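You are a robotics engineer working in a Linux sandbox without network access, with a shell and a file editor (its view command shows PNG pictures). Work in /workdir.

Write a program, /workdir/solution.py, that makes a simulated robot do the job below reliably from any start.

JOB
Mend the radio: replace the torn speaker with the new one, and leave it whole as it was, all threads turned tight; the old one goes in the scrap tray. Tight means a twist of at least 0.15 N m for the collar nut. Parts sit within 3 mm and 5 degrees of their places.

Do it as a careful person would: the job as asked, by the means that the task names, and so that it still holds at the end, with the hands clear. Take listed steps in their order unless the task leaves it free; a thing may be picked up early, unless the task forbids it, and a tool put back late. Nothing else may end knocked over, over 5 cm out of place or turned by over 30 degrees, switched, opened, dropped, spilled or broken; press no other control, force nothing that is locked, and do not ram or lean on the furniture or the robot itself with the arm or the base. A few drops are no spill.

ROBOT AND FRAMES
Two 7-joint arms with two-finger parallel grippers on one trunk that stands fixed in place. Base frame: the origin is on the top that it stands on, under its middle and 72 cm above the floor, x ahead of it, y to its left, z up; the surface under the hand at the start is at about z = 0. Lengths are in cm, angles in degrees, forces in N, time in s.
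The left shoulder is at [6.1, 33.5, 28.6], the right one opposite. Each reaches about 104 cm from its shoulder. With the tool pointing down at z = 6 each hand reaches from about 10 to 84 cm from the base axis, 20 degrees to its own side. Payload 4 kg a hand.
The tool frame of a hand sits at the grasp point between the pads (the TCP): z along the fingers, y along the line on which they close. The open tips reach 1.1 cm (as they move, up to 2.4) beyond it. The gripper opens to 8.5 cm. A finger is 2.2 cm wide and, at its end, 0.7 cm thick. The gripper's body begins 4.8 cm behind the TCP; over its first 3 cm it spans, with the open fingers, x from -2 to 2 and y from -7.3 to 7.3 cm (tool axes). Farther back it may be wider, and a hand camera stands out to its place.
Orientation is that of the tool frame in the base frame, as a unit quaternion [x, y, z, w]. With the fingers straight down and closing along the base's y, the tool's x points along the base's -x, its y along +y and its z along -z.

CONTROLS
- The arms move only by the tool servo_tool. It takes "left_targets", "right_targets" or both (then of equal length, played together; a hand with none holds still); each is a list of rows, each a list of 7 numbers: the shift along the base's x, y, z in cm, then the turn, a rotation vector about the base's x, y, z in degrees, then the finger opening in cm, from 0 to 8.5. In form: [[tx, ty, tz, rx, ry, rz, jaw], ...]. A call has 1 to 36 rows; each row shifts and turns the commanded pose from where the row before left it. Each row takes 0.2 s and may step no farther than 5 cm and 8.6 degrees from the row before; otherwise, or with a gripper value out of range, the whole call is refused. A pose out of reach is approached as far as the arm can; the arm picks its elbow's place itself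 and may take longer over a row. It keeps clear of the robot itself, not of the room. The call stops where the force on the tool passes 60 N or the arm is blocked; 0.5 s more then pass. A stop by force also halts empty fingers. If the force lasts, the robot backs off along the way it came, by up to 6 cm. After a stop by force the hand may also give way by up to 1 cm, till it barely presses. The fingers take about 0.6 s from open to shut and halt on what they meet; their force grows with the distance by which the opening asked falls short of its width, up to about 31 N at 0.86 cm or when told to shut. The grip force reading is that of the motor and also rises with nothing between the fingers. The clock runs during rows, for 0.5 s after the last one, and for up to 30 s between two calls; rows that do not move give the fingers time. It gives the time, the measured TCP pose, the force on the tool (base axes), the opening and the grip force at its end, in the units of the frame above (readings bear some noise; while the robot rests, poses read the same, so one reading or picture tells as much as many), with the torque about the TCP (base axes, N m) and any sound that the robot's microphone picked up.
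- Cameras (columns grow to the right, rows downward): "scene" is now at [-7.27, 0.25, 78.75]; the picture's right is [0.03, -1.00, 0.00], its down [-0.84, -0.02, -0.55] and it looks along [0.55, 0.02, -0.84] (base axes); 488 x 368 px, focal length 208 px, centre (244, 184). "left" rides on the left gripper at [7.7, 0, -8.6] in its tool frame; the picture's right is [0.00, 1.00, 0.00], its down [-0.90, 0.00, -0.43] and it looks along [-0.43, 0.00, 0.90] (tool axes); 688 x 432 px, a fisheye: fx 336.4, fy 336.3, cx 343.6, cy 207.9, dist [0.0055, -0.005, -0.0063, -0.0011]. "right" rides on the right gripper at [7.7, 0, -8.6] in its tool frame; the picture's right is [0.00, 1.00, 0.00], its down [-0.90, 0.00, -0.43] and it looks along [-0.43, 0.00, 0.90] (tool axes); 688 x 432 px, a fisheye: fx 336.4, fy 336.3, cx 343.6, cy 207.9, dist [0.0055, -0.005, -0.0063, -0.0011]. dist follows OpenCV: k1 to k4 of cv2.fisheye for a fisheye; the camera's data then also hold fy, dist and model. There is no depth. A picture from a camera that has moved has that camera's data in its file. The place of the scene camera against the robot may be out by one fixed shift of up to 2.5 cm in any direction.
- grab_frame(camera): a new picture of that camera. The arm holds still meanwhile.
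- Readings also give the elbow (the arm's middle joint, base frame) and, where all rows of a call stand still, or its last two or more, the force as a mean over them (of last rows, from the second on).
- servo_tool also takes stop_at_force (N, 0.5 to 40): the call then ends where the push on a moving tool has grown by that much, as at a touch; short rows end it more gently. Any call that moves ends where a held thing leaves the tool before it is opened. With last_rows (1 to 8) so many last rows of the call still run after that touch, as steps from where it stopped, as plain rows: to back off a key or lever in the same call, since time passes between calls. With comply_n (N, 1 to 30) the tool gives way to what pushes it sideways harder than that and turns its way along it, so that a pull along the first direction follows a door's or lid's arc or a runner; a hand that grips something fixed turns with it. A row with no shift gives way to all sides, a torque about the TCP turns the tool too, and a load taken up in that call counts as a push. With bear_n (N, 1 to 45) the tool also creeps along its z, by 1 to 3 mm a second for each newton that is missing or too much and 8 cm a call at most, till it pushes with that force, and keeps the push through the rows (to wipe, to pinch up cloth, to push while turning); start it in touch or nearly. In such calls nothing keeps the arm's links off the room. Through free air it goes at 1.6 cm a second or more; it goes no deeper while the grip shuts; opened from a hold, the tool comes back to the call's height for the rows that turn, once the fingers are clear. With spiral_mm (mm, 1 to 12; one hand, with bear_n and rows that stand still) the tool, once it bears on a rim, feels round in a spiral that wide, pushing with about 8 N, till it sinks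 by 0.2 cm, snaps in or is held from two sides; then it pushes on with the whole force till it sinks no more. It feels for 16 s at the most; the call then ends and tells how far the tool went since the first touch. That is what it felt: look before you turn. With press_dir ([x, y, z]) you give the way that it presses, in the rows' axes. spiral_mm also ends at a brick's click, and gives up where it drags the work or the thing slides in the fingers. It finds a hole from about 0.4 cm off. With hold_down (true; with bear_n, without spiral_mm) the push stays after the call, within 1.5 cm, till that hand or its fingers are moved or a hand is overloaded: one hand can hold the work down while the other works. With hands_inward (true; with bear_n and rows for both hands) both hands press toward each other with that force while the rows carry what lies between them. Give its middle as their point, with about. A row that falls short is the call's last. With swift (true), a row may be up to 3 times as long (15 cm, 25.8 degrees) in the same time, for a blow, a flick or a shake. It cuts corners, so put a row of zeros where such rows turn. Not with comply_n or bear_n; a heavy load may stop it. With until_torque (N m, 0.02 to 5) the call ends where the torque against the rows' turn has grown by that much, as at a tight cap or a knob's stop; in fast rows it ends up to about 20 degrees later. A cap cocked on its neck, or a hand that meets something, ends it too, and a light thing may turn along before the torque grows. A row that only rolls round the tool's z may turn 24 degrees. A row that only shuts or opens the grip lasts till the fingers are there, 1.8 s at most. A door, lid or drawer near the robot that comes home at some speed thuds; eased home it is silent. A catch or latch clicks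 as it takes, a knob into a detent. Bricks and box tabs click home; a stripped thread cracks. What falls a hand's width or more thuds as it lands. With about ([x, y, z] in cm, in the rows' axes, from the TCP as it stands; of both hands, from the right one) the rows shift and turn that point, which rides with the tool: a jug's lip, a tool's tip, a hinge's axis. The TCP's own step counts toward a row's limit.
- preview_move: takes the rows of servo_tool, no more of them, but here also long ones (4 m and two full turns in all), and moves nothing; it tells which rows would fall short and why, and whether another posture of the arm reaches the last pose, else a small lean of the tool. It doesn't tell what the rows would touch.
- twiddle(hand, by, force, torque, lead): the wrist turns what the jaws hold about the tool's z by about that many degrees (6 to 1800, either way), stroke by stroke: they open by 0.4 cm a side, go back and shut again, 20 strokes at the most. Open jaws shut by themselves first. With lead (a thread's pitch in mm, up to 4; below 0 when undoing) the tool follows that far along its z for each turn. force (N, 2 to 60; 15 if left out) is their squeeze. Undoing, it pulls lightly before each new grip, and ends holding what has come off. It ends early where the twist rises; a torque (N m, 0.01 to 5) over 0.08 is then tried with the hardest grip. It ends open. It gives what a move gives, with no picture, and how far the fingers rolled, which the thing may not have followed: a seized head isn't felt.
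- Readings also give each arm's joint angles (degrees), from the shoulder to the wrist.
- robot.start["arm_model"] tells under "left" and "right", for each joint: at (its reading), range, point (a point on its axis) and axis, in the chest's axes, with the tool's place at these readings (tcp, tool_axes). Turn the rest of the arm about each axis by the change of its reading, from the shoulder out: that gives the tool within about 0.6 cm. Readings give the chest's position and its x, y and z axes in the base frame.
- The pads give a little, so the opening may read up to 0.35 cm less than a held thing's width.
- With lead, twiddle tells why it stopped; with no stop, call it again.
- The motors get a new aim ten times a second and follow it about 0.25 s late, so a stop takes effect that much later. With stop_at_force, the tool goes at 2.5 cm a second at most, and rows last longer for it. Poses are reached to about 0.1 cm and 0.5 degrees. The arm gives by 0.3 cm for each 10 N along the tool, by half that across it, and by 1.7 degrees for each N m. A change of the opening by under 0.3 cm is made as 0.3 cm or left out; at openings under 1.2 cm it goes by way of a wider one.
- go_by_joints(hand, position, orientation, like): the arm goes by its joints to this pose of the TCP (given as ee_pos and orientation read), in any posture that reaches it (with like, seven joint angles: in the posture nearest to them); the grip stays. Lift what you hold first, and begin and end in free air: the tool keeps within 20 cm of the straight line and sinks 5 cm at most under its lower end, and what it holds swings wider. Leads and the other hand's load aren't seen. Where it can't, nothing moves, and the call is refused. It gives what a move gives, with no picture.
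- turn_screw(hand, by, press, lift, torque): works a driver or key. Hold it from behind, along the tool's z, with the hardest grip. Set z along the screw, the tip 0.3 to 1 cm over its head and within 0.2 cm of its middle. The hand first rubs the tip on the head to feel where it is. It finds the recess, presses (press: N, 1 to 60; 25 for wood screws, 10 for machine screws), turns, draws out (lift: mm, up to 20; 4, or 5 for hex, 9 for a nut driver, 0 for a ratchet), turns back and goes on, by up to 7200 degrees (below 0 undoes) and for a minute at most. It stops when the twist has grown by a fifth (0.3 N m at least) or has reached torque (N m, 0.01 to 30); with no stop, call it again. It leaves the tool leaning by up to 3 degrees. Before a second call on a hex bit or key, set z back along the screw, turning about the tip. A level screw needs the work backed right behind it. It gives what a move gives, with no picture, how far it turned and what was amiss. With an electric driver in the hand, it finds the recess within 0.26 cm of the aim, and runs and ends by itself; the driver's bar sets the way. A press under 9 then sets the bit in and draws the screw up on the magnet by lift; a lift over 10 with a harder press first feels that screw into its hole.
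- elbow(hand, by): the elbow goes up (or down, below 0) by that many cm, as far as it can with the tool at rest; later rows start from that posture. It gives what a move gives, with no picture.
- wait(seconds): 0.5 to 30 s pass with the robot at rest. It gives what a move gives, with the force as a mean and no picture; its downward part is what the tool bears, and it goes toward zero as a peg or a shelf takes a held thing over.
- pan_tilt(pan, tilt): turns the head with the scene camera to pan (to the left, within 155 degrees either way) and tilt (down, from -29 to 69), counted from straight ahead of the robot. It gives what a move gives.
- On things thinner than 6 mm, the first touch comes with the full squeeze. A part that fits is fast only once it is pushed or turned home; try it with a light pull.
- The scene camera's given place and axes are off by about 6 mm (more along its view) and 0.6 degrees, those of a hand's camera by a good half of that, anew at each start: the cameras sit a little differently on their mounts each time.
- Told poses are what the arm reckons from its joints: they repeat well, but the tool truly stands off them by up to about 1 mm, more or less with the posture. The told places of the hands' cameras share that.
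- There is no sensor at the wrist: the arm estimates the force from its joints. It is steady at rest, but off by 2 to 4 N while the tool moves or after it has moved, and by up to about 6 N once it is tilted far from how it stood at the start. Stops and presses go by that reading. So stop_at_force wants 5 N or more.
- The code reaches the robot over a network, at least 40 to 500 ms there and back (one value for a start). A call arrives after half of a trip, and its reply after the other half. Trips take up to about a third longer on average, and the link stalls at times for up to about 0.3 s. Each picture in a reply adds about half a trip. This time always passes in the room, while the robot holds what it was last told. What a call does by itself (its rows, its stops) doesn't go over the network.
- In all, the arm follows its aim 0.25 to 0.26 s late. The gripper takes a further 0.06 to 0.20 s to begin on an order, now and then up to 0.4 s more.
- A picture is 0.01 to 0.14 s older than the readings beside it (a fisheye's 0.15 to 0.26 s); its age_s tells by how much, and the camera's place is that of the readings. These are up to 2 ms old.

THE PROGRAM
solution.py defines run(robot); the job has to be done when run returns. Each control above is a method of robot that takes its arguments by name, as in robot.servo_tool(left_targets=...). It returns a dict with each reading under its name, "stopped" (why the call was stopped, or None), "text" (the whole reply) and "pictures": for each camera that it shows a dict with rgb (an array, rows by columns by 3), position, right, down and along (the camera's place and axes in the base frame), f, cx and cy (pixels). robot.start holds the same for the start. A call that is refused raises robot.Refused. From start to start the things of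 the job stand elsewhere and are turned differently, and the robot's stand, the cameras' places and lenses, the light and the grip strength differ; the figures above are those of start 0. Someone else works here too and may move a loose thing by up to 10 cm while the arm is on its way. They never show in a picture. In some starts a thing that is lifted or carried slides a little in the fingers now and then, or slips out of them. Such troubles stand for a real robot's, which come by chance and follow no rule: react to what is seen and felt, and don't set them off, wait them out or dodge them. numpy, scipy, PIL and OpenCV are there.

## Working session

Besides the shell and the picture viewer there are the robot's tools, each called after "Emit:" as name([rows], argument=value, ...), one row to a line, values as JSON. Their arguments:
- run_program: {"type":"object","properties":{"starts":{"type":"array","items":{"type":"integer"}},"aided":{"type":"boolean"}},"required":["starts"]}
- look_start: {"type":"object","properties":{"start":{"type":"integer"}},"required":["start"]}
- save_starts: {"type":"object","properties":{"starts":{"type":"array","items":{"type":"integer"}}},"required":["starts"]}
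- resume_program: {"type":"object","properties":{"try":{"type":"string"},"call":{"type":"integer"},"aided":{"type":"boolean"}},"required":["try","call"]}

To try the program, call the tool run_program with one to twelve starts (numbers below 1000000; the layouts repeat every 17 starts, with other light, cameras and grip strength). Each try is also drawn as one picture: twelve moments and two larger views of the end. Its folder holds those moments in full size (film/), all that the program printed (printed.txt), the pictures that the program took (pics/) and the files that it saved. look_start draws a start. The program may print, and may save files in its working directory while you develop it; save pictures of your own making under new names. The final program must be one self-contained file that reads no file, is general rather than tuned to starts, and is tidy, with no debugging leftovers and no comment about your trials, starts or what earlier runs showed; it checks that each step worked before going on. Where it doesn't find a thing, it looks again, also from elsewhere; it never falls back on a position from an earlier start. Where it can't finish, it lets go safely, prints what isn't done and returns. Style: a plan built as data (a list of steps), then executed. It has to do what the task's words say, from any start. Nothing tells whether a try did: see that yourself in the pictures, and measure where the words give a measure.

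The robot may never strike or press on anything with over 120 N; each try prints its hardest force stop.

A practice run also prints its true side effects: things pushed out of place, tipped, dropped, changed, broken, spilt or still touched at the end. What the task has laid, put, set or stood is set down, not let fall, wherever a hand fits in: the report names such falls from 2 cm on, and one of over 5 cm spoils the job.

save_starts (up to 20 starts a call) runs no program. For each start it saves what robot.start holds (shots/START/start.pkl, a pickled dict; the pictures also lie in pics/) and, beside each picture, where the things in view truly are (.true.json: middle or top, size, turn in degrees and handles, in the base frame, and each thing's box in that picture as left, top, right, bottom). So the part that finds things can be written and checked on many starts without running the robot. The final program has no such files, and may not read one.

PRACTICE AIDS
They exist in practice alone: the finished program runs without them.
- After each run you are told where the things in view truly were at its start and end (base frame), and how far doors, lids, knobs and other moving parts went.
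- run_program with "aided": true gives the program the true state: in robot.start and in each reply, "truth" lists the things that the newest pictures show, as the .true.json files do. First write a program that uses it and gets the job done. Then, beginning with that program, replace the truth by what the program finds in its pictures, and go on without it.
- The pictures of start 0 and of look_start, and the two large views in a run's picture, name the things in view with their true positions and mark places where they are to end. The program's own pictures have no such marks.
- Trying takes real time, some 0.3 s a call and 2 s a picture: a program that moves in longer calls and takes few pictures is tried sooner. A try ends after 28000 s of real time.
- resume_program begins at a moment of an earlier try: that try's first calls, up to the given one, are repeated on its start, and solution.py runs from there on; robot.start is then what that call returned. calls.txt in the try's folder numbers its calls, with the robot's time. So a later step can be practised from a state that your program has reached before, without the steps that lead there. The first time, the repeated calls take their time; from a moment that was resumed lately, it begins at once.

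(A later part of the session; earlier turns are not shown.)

```bash
cd /workdir && cat src/b_arm.py && cat src/z_dev.py
```

```text
# ---------------------------------------------------------------- the arms

DOWN = Rotation.from_quat([0, 1, 0, 0])
OPEN, SHUT = 8.5, 0.0


class Mishap(Exception):
    """An attempt went wrong; another may do."""


class Slipped(Mishap):
    """The part has left the fingers."""


class GiveUp(Exception):
    """The job can't be finished."""


class Arm:
    """One arm with its gripper and camera; `readings` is the newest reply, shared by both arms."""

    def __init__(self, robot, side, readings, yaw_range, rest):
        self.robot, self.side, self.readings = robot, side, readings
        self.yaw_range, self.rest = yaw_range, rest
        self.jaw, self.load, self.mount = OPEN, None, np.zeros(6)

    def read(self, name):
        return np.array(self.readings[f"{self.side}_{name}"], float)

    @property
    def position(self):
        return self.read("ee_pos")

    @property
    def gap(self):
        return float(self.read("finger_gap"))

    @property
    def angles(self):
        """Yaw, pitch and roll of the tool from pointing straight down, the yaw within the wrist's range."""
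        yaw, pitch, roll = (Rotation.from_quat(self.read("orientation")) * DOWN.inv()).as_euler("ZYX", degrees=True)
        middle = np.mean(self.yaw_range)
        return np.array([middle + wrap(yaw - middle), pitch, roll])

    def call(self, control, **arguments):
        reply = getattr(self.robot, control)(**arguments)
        self.readings.update(reply)
        if self.load and self.gap < self.load.width - 0.7:
            name, self.load = self.load.name, None
            raise Slipped(f"the {name} slipped out")
        return reply["stopped"]

    def play(self, steps, **options):
        """Play steps of [shift, turn] with the jaws as last set; tells why they were stopped, if they were."""
        rows = [[*map(float, step), float(self.jaw)] for step in steps]
        for first in range(0, len(rows), 36):
            stopped = self.call("servo_tool", **{f"{self.side}_targets": rows[first:first + 36]}, **options)
            if stopped:
                return stopped
        return None

    def path(self, points, angles, step):
        """Steps through the points, turning evenly to the angles on the way."""
        points = np.vstack([self.position, *points])
        start = self.angles
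        change = np.zeros(3) if angles is None else np.r_[angles, 0, 0][:3] - start
        lengths = np.linalg.norm(np.diff(points, axis=0), axis=1) + 1e-6
        counts = np.ceil(lengths * max(1 / step, np.linalg.norm(change) / 8 / lengths.sum())).astype(int)
        shifts = np.repeat(np.diff(points, axis=0) / counts[:, None], counts, axis=0)
        rotations = Rotation.from_euler("ZYX", start + np.outer(np.linspace(0, 1, len(shifts) + 1), change), degrees=True)
        return np.c_[shifts, (rotations[1:] * rotations[:-1].inv()).as_rotvec(degrees=True)]

    def go(self, *points, angles=None, jaw=None, step=4.0, still=0):
        """Move through free air."""
        if jaw is not None:
            self.jaw = jaw
        stopped = self.play([*self.path(points, angles, step), *np.zeros((still, 6))])
        if np.linalg.norm(self.position - points[-1]) > 0.8:
            raise Mishap(f"the {self.side} arm didn't get there ({stopped or 'out of reach'})")

    def align(self, point, angles):
        """Move to a pose and take out what error remains."""
        for _ in range(3):
            self.go(point, angles=angles, step=2.0, still=1)
            if np.linalg.norm((self.position - point)[:2]) < 0.05:
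                break

    def feel(self, point, force=7, step=0.3):
        """Move slowly toward a point; tells whether something was touched on the way."""
        return bool(self.play(self.path([point], None, step), stop_at_force=force))

    def rise(self, height, step=2.0):
        if self.position[Z] < height - 0.3:
            self.go([*self.position[:2], height], step=step)

    def grip(self, jaw):
        self.jaw = jaw
        if jaw != SHUT:
            self.load = None
        self.play(np.zeros((1, 6)))

    def roll(self, by, rise=0.0, **options):
        """Turn the tool about its own axis."""
        count = int(np.ceil(abs(by) / 24))
        return self.play([[0, 0, rise / count, 0, 0, by / count]] * count, **options)

    def look(self):
        return View(self.robot.grab_frame(camera=self.side)["pictures"][self.side], self.mount)


# ==== DEV LOGGING ====
import traceback as _tb
_LOG=open('log.txt','w'); _S={'n':0,'t':0,'truth':{}}
np.set_printoptions(precision=2,suppress=True,linewidth=250)
def _log(*a): _LOG.write(' '.join(str(x) for x in a)+'\n'); _LOG.flush()
_print=print
def print(*a): _log('PRINT',*a); _print(f"[{_S['n']}@{_S['t']:.0f}]",*a)
_WATCH=('knob','nut','front','case','speaker','ring','tray')
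class _Proxy:
    def __init__(s,r): s._r=r; s.start=r.start; s.Refused=r.Refused
    def __getattr__(s,name):
        f=getattr(s._r,name)
        def g(**k):
            _S['n']+=1
            try: r=f(**k)
            except Exception as e: _log('  #',_S['n'],name,'REFUSED',e); raise
            if 't' in r: _S['t']=r['t']
            if name=='grab_frame':
                _log('  #',_S['n'],'PIC',k['camera'])
                for t in r.get('truth',[]):
                    if 'centre' in t and any(w in t['name'] for w in _WATCH):
                        key=(t['name'],tuple(t['centre']),t.get('yaw'),t.get('tilt'))
                        if key not in _S['truth']: _S['truth'][key]=1; _log('        TRUE',*key)
                return r
            h='left' if 'left_targets' in k or k.get('hand')=='left' else 'right'
            rows=k.get(h+'_targets',[]); e=(Rotation.from_quat(r[h+'_orientation'])*DOWN.inv()).as_euler('ZYX',degrees=True)
            _log('  #',_S['n'],f"{r['t']:.0f}",h[0],name[:5],len(rows),np.round(np.sum(rows,0)[[0,1,2,5]],2) if rows else '',{a:b for a,b in k.items() if 'targets' not in a and a not in('orientation','like')} or '','->',r[h+'_ee_pos'],np.round(e,1),'F',r[h+'_ft_force'],'Tz',r[h+'_ft_torque'][2],'gap',r[h+'_finger_gap'],r[h+'_gripper_force'],'J7',r[h+'_joint angles'][6],('HEARD '+str(r['heard'])) if r.get('heard') else '',('STOP '+r['stopped'][:110]) if r['stopped'] else '')
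            return r
        return g
def _wrap(owner,name,show=False):
    f=owner[name] if isinstance(owner,dict) else getattr(owner,name)
    def g(*a,**k):
        tag=[getattr(x,'name',x if isinstance(x,str) else '') for x in a]+[n for x in a for n,v in globals().items() if isinstance(x,Look) and v is x]
        if not show: _log('>',name,*[t for t in tag if t])
        _S['d']=_S.get('d',0)+show
        try: r=f(*a,**k)
        finally: _S['d']-=show
        if show and _S['d']==0: _log('      =',name,*[t for t in tag if t],r[:2] if isinstance(r,list) else r)
        return r
    if isinstance(owner,dict): owner[name]=g
    else: setattr(owner,name,g)
for _n in ('fit','detect','calibrate'): _wrap(globals(),_n,True)
for _n,_f in list(vars(Job).items()):
    if callable(_f) and not _n.startswith('_') and _n in _TRACE: _wrap(Job,_n)
_run=run
def run(robot):
    try: _run(_Proxy(robot))
    except Exception: _log(_tb.format_exc()); _print(_tb.format_exc()[-600:])
```

```bash
cd /workdir && cat src/c_job.py
```

```text
# ---------------------------------------------------------------- the job

class Part:
    """A loose part: its size, where the TCP goes in its frame, and where it sits in the frame of the radio's front."""

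    def __init__(self, name, looks, radius, height, width, grip, seat, side="right"):
        self.name, self.looks, self.side = name, looks, side
        self.radius, self.height, self.width = radius, height, width
        self.grip, self.seat = np.array(grip, float), np.array(seat, float)
        self.pose = None


def radio_parts():
    parts = [Part("front", [FRONT], 10.5, 0.8, 1.8, (0, -1.2, 2.6), (0, 0, 0)),
             Part("ring", [RING], 2.9, 1.0, 5.8, (0, 0, 1.1), (0, 4, -0.6)),
             Part("torn speaker", [TORN_SPEAKER], 2.5, 2.9, 5.0, (0, 0, 1.0), (0, 4, -1.1)),
             Part("new speaker", [NEW_SPEAKER], 2.5, 2.9, 5.0, (0, 0, 1.0), (0, 4, -1.1), "left")]
    for which, x in (("near", -2.6), ("far", 2.6)):
        parts += [Part(f"{which} knob", [KNOB], 1.15, 1.9, 2.25, (0, 0, 0.85), (x, -5.6, 3.3)),
                  Part(f"{which} nut", [NUT_TOP, NUT_BODY], 1.3, 1.2, 2.55, (0, 0, 1.45), (x, -5.6, 1.2))]
    return {part.name: part for part in parts}


RADIO_HEIGHT, RIM, SHAFT_TOP = 5.0, -0.4, 2.8
TRAY_HEIGHT, TRAY_FLOOR = 2.8, 0.4
FINGERTIP = 2.42
PITCH_OF_THREAD, THREAD_TURN, STROKE = 0.1, 2160, 240
LOOKOUTS = {"right": [(43, 14), (43, -6), (33, 14), (33, -6), (43, 28)],
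            "left": [(43, 32), (48, 18), (33, 36), (33, 18), (43, 48)]}
PARKING = {"near knob": (-11.5, -7), "far knob": (0, -15.5), "near nut": (-11.5, -14), "far nut": (-6, -18),
           "front": (-13.5, 6), "ring": (7.5, -16.5), "new speaker": (0, 16), "torn speaker": (0, 24)}


class Job:
    def __init__(self, robot):
        readings = dict(robot.start)
        self.robot = robot
        self.left = Arm(robot, "left", readings, (-190, -10), (40, 44, 25))
        self.right = Arm(robot, "right", readings, (-165, 75), (40, -10, 25))
        self.parts = radio_parts()
        self.radio = self.tray = None
        self.closed, self.holding = True, False

    @property
    def mat(self):
        return self.radio[Z] - RADIO_HEIGHT

    @property
    def travel(self):
        """A height of the TCP at which empty fingers pass over everything."""
        return self.radio[Z] + 7.5

    def seat_of(self, part):
        return np.r_[point_of(self.radio, part.seat), self.radio[3:]]

    def use(self, side):
        """The arm of that side, with the other one out of its way."""
        arm, other = (self.left, self.right) if side == "left" else (self.right, self.left)
        if not self.holding and np.linalg.norm(other.position - other.rest) > 3:
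            self.retire(other)
        return arm

    def retire(self, arm):
        arm.rise(16)
        arm.go(arm.rest, angles=[min(0, arm.yaw_range[1] - 20)], jaw=OPEN)

    # ------------------------------------------------------------ looking

    def look_at(self, arm, point, height, yaw=0.0, ahead=3.5):
        yaw = np.clip(yaw, *arm.yaw_range)
        arm.rise(min(height, self.travel) if self.radio is not None else 0)
        arm.go([*(point[:2] + turn(yaw).apply([ahead, 0, 0])[:2]), height], angles=[yaw], jaw=OPEN, still=1)
        return arm.look()

    def search(self, arm, what, sighting):
        """Look from one lookout after another until `sighting` gives a pose."""
        for spot in LOOKOUTS[arm.side]:
            pose = sighting(self.look_at(arm, np.array(spot), 26, ahead=0), np.array(spot))
            if pose is not None:
                return pose
        raise GiveUp(f"the {what} is nowhere to be seen")

    def find_radio(self, arm):
        """Measure the radio's pose from close by, following it if it has been moved."""
        look = FRONT if self.closed else CASE
        drop = np.r_[0, 0, 0 if self.closed else RIM, 0, 0, 0]

        def sighting(view, centre, radius=20):
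            guess = np.r_[centre[:2], (self.radio + drop)[2:]]
            return best(detect(view, look, guess, radius, range(-40, 41, 10)), 0.45)

        for _ in range(4):
            view = self.look_at(arm, point_of(self.radio, [0, -3 if self.holding else 0, 0]), self.radio[Z] + 10,
                                self.radio[YAW])
            pose = best([fit(view, look, self.radio + drop, [X, Y, YAW])], 0.55)
            if pose is None:
                pose = sighting(view, self.radio, 12)
            if pose is None:
                pose = self.search(arm, "radio", sighting)
            moved = np.linalg.norm((pose - self.radio)[:2])
            self.radio = pose - drop
            if moved < 1.5:
                return view
        raise Mishap("the radio doesn't stay put")

    def sight(self, view, part, centre, radius):
        """The part's pose in a picture, if it stands upright there and isn't another one of its kind."""
        guess = np.r_[centre[:2], self.mat + part.height, 0 if part.pose is None else part.pose[YAW], 0, 0]
        fits = [found for look in part.looks
                for found in detect(view, look, guess, radius, range(-40, 41, 10) if look.angular else (0,))]
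        others = [other.pose for other in self.parts.values() if other is not part and other.pose is not None]
        return best([(pose, share) for pose, share in fits
                     if all(np.linalg.norm((pose - other)[:2]) > 1.5 for other in others)], 0.6)

    def find(self, arm, part):
        """Measure the pose of a part that is off the radio from close by, following it if it has been moved."""
        for _ in range(4):
            pose = self.sight(self.look_at(arm, part.pose, self.travel), part, part.pose, 12)
            if pose is None:
                pose = self.search(arm, part.name, lambda view, spot: self.sight(view, part, spot, 22))
            moved = np.linalg.norm((pose - part.pose)[:2])
            part.pose = pose
            if moved < 2.5:
                return
        raise Mishap(f"the {part.name} doesn't stay put")

    # ------------------------------------------------------------ getting ready

    def get_ready(self):
        """Bring the left wrist into the middle of its range and both hands to their resting places."""
        self.left.go([42, 42, 33])
        self.left.call("go_by_joints", hand="left", position=[42, 42, 31], like=[0, 15, 15, 90, -5, 75, -115],
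                       orientation=[float(q) for q in (turn(-45) * DOWN).as_quat()])

    def survey(self):
        """Find the radio, feel its height, calibrate both hand cameras on its grille, and find tray and new speaker."""
        arm = self.use("right")
        self.closed = True
        self.radio = self.search(arm, "radio", lambda view, spot: best(
            detect(view, FRONT, np.r_[spot, RADIO_HEIGHT, 0, 0, 0], 22, range(0, 360, 10), [X, Y, Z, YAW]), 0.5))
        self.radio[YAW] = wrap(self.radio[YAW])
        spot = point_of(self.radio, [0, 4.5, FINGERTIP])
        arm.go([*spot[:2], self.travel], spot + 1.6 * UP, jaw=SHUT)
        if not arm.feel(spot - 1.6 * UP, step=0.2):
            raise Mishap("the radio's front wasn't felt")
        self.radio[Z] = arm.position[Z] - FINGERTIP
        self.calibrate(arm, [((3, -7), 11, 25), ((0, 5), 11, -60), ((-3, -3), 9.5, -150)])
        self.tray = self.find_tray(arm)
        arm = self.use("left")
        self.calibrate(arm, [((3, 7), 11, -15), ((0, -3), 11, -95), ((-3, 3), 9.5, -180)])
        speaker = self.parts["new speaker"]
        speaker.pose = self.search(arm, speaker.name, lambda view, spot: self.sight(view, speaker, spot, 22))

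    def calibrate(self, arm, stations):
        views = [self.look_at(arm, point_of(self.radio, [*spot, 0]), self.radio[Z] + height, self.radio[YAW] + yaw, 0)
                 for spot, height, yaw in stations]
        result = calibrate(views, self.radio)
        if result is None:
            raise Mishap("the pictures of the radio disagree")
        arm.mount, self.radio = result

    def find_tray(self, arm):
        def sighting(view, spot):
            fits = detect(view, TRAY, np.r_[spot, self.mat + TRAY_HEIGHT, 0, 0, 0], 22, range(0, 180, 10), keep=6)
            return best([found for found in fits if np.linalg.norm((found[0] - self.radio)[:2]) > 11], 0.4)

        return self.search(arm, "scrap tray", sighting)

    # ------------------------------------------------------------ steadying the radio

    def hold_radio(self):
        """Press on the grille with the left fingertips, leaning away from the right hand."""
        arm = self.use("left")
        self.find_radio(arm)
        angles = [self.radio[YAW] - 90, -40]
        tip = point_of(self.radio, [0, 4, 0]) + FINGERTIP * turn(*angles).apply(UP)
        arm.go([*tip[:2], self.travel], tip + 1.2 * UP, angles=angles, jaw=SHUT)
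        arm.play(np.zeros((3, 6)), bear_n=28, press_dir=[0, 0, -1], hold_down=True)
        self.holding = True
        if arm.read("ft_force")[Z] < 15:
            self.let_go_of_radio()
            raise Mishap("the left hand doesn't bear on the radio")

    def let_go_of_radio(self):
        self.holding = False
        self.retire(self.left)

    # ------------------------------------------------------------ handling parts

    def grasp(self, arm, part, pose, yaw):
        point = point_of(pose, part.grip)
        arm.rise(self.travel)
        arm.go([*point[:2], self.travel], angles=[yaw], jaw=part.width + 1.2)
        arm.align([*point[:2], max(point[Z] + 1.5, pose[Z] + FINGERTIP + 0.8 + 1.4 * (part.name == "front"))], [yaw])
        if arm.feel(point, force=9, step=0.5) and arm.position[Z] > point[Z] + 0.3:
            raise Mishap(f"the fingers ran into something at the {part.name}")
        arm.go(point, angles=[yaw])
        arm.grip(SHUT)
        if abs(arm.gap - part.width) > 0.3:
            raise Mishap(f"the fingers missed the {part.name}")
        arm.load = part

    def carry_height(self, part):
        """The TCP's height at which the part passes over the radio."""
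        obstacle = RIM if part.seat[Y] > 0 and part.name != "torn speaker" else SHAFT_TOP + 0.5 * (part.seat[Z] > 3)
        if part.name == "ring":
            obstacle = SHAFT_TOP
        return self.radio[Z] + obstacle + 0.9 + part.height + part.grip[Z]

    def set_down(self, arm, part, spot, floor, yaw):
        """Carry the part to a spot and stand it there."""
        height = max(arm.position[Z], self.carry_height(part))
        point = np.r_[spot[:2] + turn(yaw).apply(part.grip)[:2], floor + part.height + part.grip[Z]]
        arm.rise(height, step=1.0)
        arm.go([*point[:2], height], point + 1.2 * UP, angles=[yaw], step=3.0)
        arm.feel(point - 0.2 * UP)
        if arm.position[Z] > point[Z] + 1.0:
            raise Mishap(f"the spot for the {part.name} is taken")
        arm.grip(part.width + 1.2)
        part.pose = np.r_[spot[:2], floor + part.height, yaw, 0, 0]
        arm.rise(self.travel)

    def park(self, arm, part):
        yaw = self.radio[YAW] - (0 if part.name == "front" else 15)
        self.set_down(arm, part, point_of(self.radio, [*PARKING[part.name], 0]), self.mat, yaw)

    def attempt(self, part, action):
        """Run an action on a part with its arm; if that fails, free the hand and note where the part may be."""
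        arm = self.use(part.side)
        try:
            action(arm, part)
        except Slipped:
            part.pose = np.r_[arm.position[:2] - turn(arm.angles[0]).apply(part.grip)[:2], self.mat + part.height,
                              arm.angles[0], 0, 0]
            raise
        except Mishap:
            if arm.load:
                self.park(arm, part)
            else:
                arm.grip(min(OPEN, arm.gap + 1.0))
            raise

    # ------------------------------------------------------------ taking the radio apart

    def take_off(self, name):
        self.attempt(self.parts[name], self.remove)

    def remove(self, arm, part):
        if part.pose is None:
            self.find_radio(arm)
            if part.name.endswith("nut"):
                self.unscrew(arm, part)
            else:
                self.grasp(arm, part, self.seat_of(part), self.radio[YAW] - 15 * part.name.endswith("knob"))
            arm.go(arm.position + 1.2 * UP, step=0.3)
            if part.name == "front":
                self.closed = False
            self.park(arm, part)
        self.find(arm, part)

    def is_fast(self, arm):
        """Whether what the fingers hold stays down under a light pull."""
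        start = arm.position
        arm.play([[0, 0, 0.2, 0, 0, 0]] * 2)
        fast = arm.position[Z] - start[Z] < 0.24
        arm.play([[0, 0, -0.4, 0, 0, 0]])
        return fast

    def regrip(self, arm, part, point, yaw):
        """Let go of a nut that is on its shaft, turn the hand to a new yaw and grip again."""
        arm.jaw, arm.load = part.width + 1.0, None
        count = int(np.ceil(abs(yaw - arm.angles[0]) / 24))
        arm.play([np.zeros(6), *[[0, 0, 0, 0, 0, (yaw - arm.angles[0]) / count]] * count])
        arm.go(point, angles=[yaw])
        arm.grip(SHUT)
        if abs(arm.gap - part.width) > 0.3:
            raise Mishap(f"the fingers missed the {part.name}")

    def unscrew(self, arm, part):
        point, yaw = point_of(self.seat_of(part), part.grip), self.radio[YAW] - 165
        self.grasp(arm, part, self.seat_of(part), yaw)
        for turned in range(STROKE, THREAD_TURN + 5 * STROKE, STROKE):
            arm.roll(STROKE, rise=PITCH_OF_THREAD * STROKE / 360)
            if turned > THREAD_TURN and not self.is_fast(arm):
                arm.load = part
                return
            self.regrip(arm, part, point + UP * PITCH_OF_THREAD * min(turned, THREAD_TURN) / 360, yaw)
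        raise Mishap(f"the {part.name} doesn't come off")

    def scrap(self, name):
        self.attempt(self.parts[name], self.discard)

    def discard(self, arm, part):
        self.tray = self.find_tray(arm)
        if part.pose is None:
            self.find_radio(arm)
            self.grasp(arm, part, self.seat_of(part), self.radio[YAW])
            arm.go(arm.position + 1.2 * UP, step=0.3)
        else:
            self.find(arm, part)
            self.grasp(arm, part, part.pose, 0)
        self.set_down(arm, part, self.tray, self.mat + TRAY_FLOOR, wrap(self.tray[YAW], 90))

    # ------------------------------------------------------------ putting it together

    def put_on(self, name):
        self.attempt(self.parts[name], self.install)

    def install(self, arm, part):
        self.find_radio(arm)
        self.find(arm, part)
        yaw = part.pose[YAW] if part.name == "front" else self.radio[YAW] - 15
        self.grasp(arm, part, part.pose, yaw)
        point, yaw = point_of(self.seat_of(part), part.grip), self.radio[YAW] - (0 if part.name == "front" else 15)
        height = self.carry_height(part)
        arm.go([*arm.position[:2], height], [*point[:2], height], angles=[yaw], step=3.0, still=1)
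        view = arm.look()
        if part.name.endswith("nut"):
            self.screw_on(arm, part, point, yaw)
        else:
            shift, twist = self.offset_in_hand(arm, part, view)
            point, yaw = point - shift, yaw - twist
            if part.name.endswith("knob"):
                self.push_on(arm, part, point, yaw)
            else:
                self.lower_in(arm, part, point, yaw)
        arm.grip(part.width + 1.2)
        part.pose = None
        if part.name == "front":
            self.closed = True
        arm.rise(self.travel)
        self.find_radio(arm)

    def offset_in_hand(self, arm, part, view):
        """How far the part is shifted and turned from where the fingers should hold it."""
        look = part.looks[0]
        expected = np.r_[arm.position - turn(*arm.angles).apply(part.grip), arm.angles]
        loose, share = fit(view, look, expected, [X, Y, Z, PITCH] + [YAW] * look.angular, rough=True)
        pose, share = fit(view, look, expected, [X, Y] + [YAW] * look.angular)
        if share < 0.3 or np.linalg.norm((pose - expected)[:2]) > 0.3:
            raise Mishap(f"the {part.name} has slid in the fingers")
        return point_of(pose, part.grip) - arm.position, (pose - expected)[YAW]

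    def lower_in(self, arm, part, point, yaw):
        """Lower a part that lies loose in its seat."""
        arm.align(point + UP * (3.6 if part.name == "front" else 1.4), [yaw])
        arm.feel(point - 0.3 * UP, step=0.25)
        if arm.position[Z] > point[Z] + 0.22:
            arm.play(np.zeros((2, 6)), bear_n=8, spiral_mm=3)
        if arm.position[Z] > point[Z] + 0.22:
            raise Mishap(f"the {part.name} doesn't go in")

    def push_on(self, arm, part, point, yaw):
        """Push a knob home on its shaft."""
        arm.align(point + 1.8 * UP, [yaw])
        arm.play(np.zeros((2, 6)), bear_n=18, spiral_mm=3)
        if arm.position[Z] > point[Z] + 0.25:
            raise Mishap(f"the {part.name} doesn't go home")

    def screw_on(self, arm, part, point, yaw):
        """Set a nut on its thread, run it down and tighten it."""
        start = point + UP * PITCH_OF_THREAD * THREAD_TURN / 360
        arm.align(start + 2.6 * UP, [yaw])
        arm.feel(start - 0.3 * UP)
        if arm.position[Z] > start[Z] + 1.2:
            arm.play(np.zeros((2, 6)), bear_n=8, spiral_mm=4)
            arm.feel(start - 0.3 * UP)
        if arm.position[Z] > start[Z] + 1.2:
            raise Mishap(f"the {part.name} doesn't go over its shaft")
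        yaw = self.radio[YAW] + 75
        for _ in range(4):
            self.regrip(arm, part, start, yaw)
            arm.roll(-STROKE, bear_n=6)
            if self.is_fast(arm):
                break
        else:
            arm.load = part
            raise Mishap(f"the {part.name} doesn't catch its thread")
        for turned in range(STROKE, THREAD_TURN, STROKE):
            self.regrip(arm, part, start - UP * PITCH_OF_THREAD * turned / 360, yaw)
            stroke = min(STROKE, THREAD_TURN - 60 - turned)
            arm.roll(-stroke, rise=-PITCH_OF_THREAD * stroke / 360)
        self.tighten(arm, part, point, yaw)

    def twist(self, arm):
        return arm.read("ft_torque")[Z]

    def tighten(self, arm, part, point, yaw):
        """Turn in small steps until the nut resists; the twist is what the torque drops by when the fingers let go."""
        for _ in range(4):
            self.regrip(arm, part, point, yaw)
            twists = [self.twist(arm)]
            for _ in range(STROKE // 5):
                arm.roll(-5)
                twists.append(self.twist(arm))
                if twists[-1] - min(twists[-6:]) > 0.26:
                    arm.call("wait", seconds=0.5)
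                    held = (twists[-1] + self.twist(arm)) / 2
                    arm.grip(part.width + 1.0)
                    free = self.twist(arm)
                    arm.call("wait", seconds=0.5)
                    if held - (free + self.twist(arm)) / 2 > 0.2:
                        return
                    arm.grip(SHUT)
                    twists = [self.twist(arm)]
        raise GiveUp(f"the {part.name} doesn't get tight")

    def clear_hands(self):
        for arm in (self.left, self.right):
            self.retire(arm)


def best(fits, least):
    """The pose of the best of the fits, if enough of its edges are seen."""
    pose, share = max(fits, key=lambda found: found[1], default=(None, 0))
    return pose if share >= least else None


PLAN = [
    ("get_ready",),
    ("survey",),
    ("hold_radio",),
    ("take_off", "near knob"),
    ("take_off", "far knob"),
    ("take_off", "near nut"),
    ("take_off", "far nut"),
    ("let_go_of_radio",),
    ("take_off", "front"),
    ("take_off", "ring"),
    ("scrap", "torn speaker"),
    ("put_on", "new speaker"),
    ("put_on", "ring"),
    ("put_on", "front"),
    ("hold_radio",),
    ("put_on", "near nut"),
    ("put_on", "far nut"),
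    ("let_go_of_radio",),
    ("put_on", "near knob"),
    ("put_on", "far knob"),
    ("clear_hands",),
]
ATTEMPTS = 5


def run(robot):
    job = Job(robot)
    for number, (action, *arguments) in enumerate(PLAN):
        try:
            for attempt in range(ATTEMPTS):
                try:
                    getattr(job, action)(*arguments)
                    break
                except Mishap as mishap:
                    print(f"{action} {' '.join(arguments)}: {mishap}")
            else:
                raise GiveUp("too many attempts")
        except (GiveUp, robot.Refused) as reason:
            print(f"Stopped: {reason}. Not done:", "; ".join(" ".join(step) for step in PLAN[number:]))
            return
    print("The radio is mended.")
```

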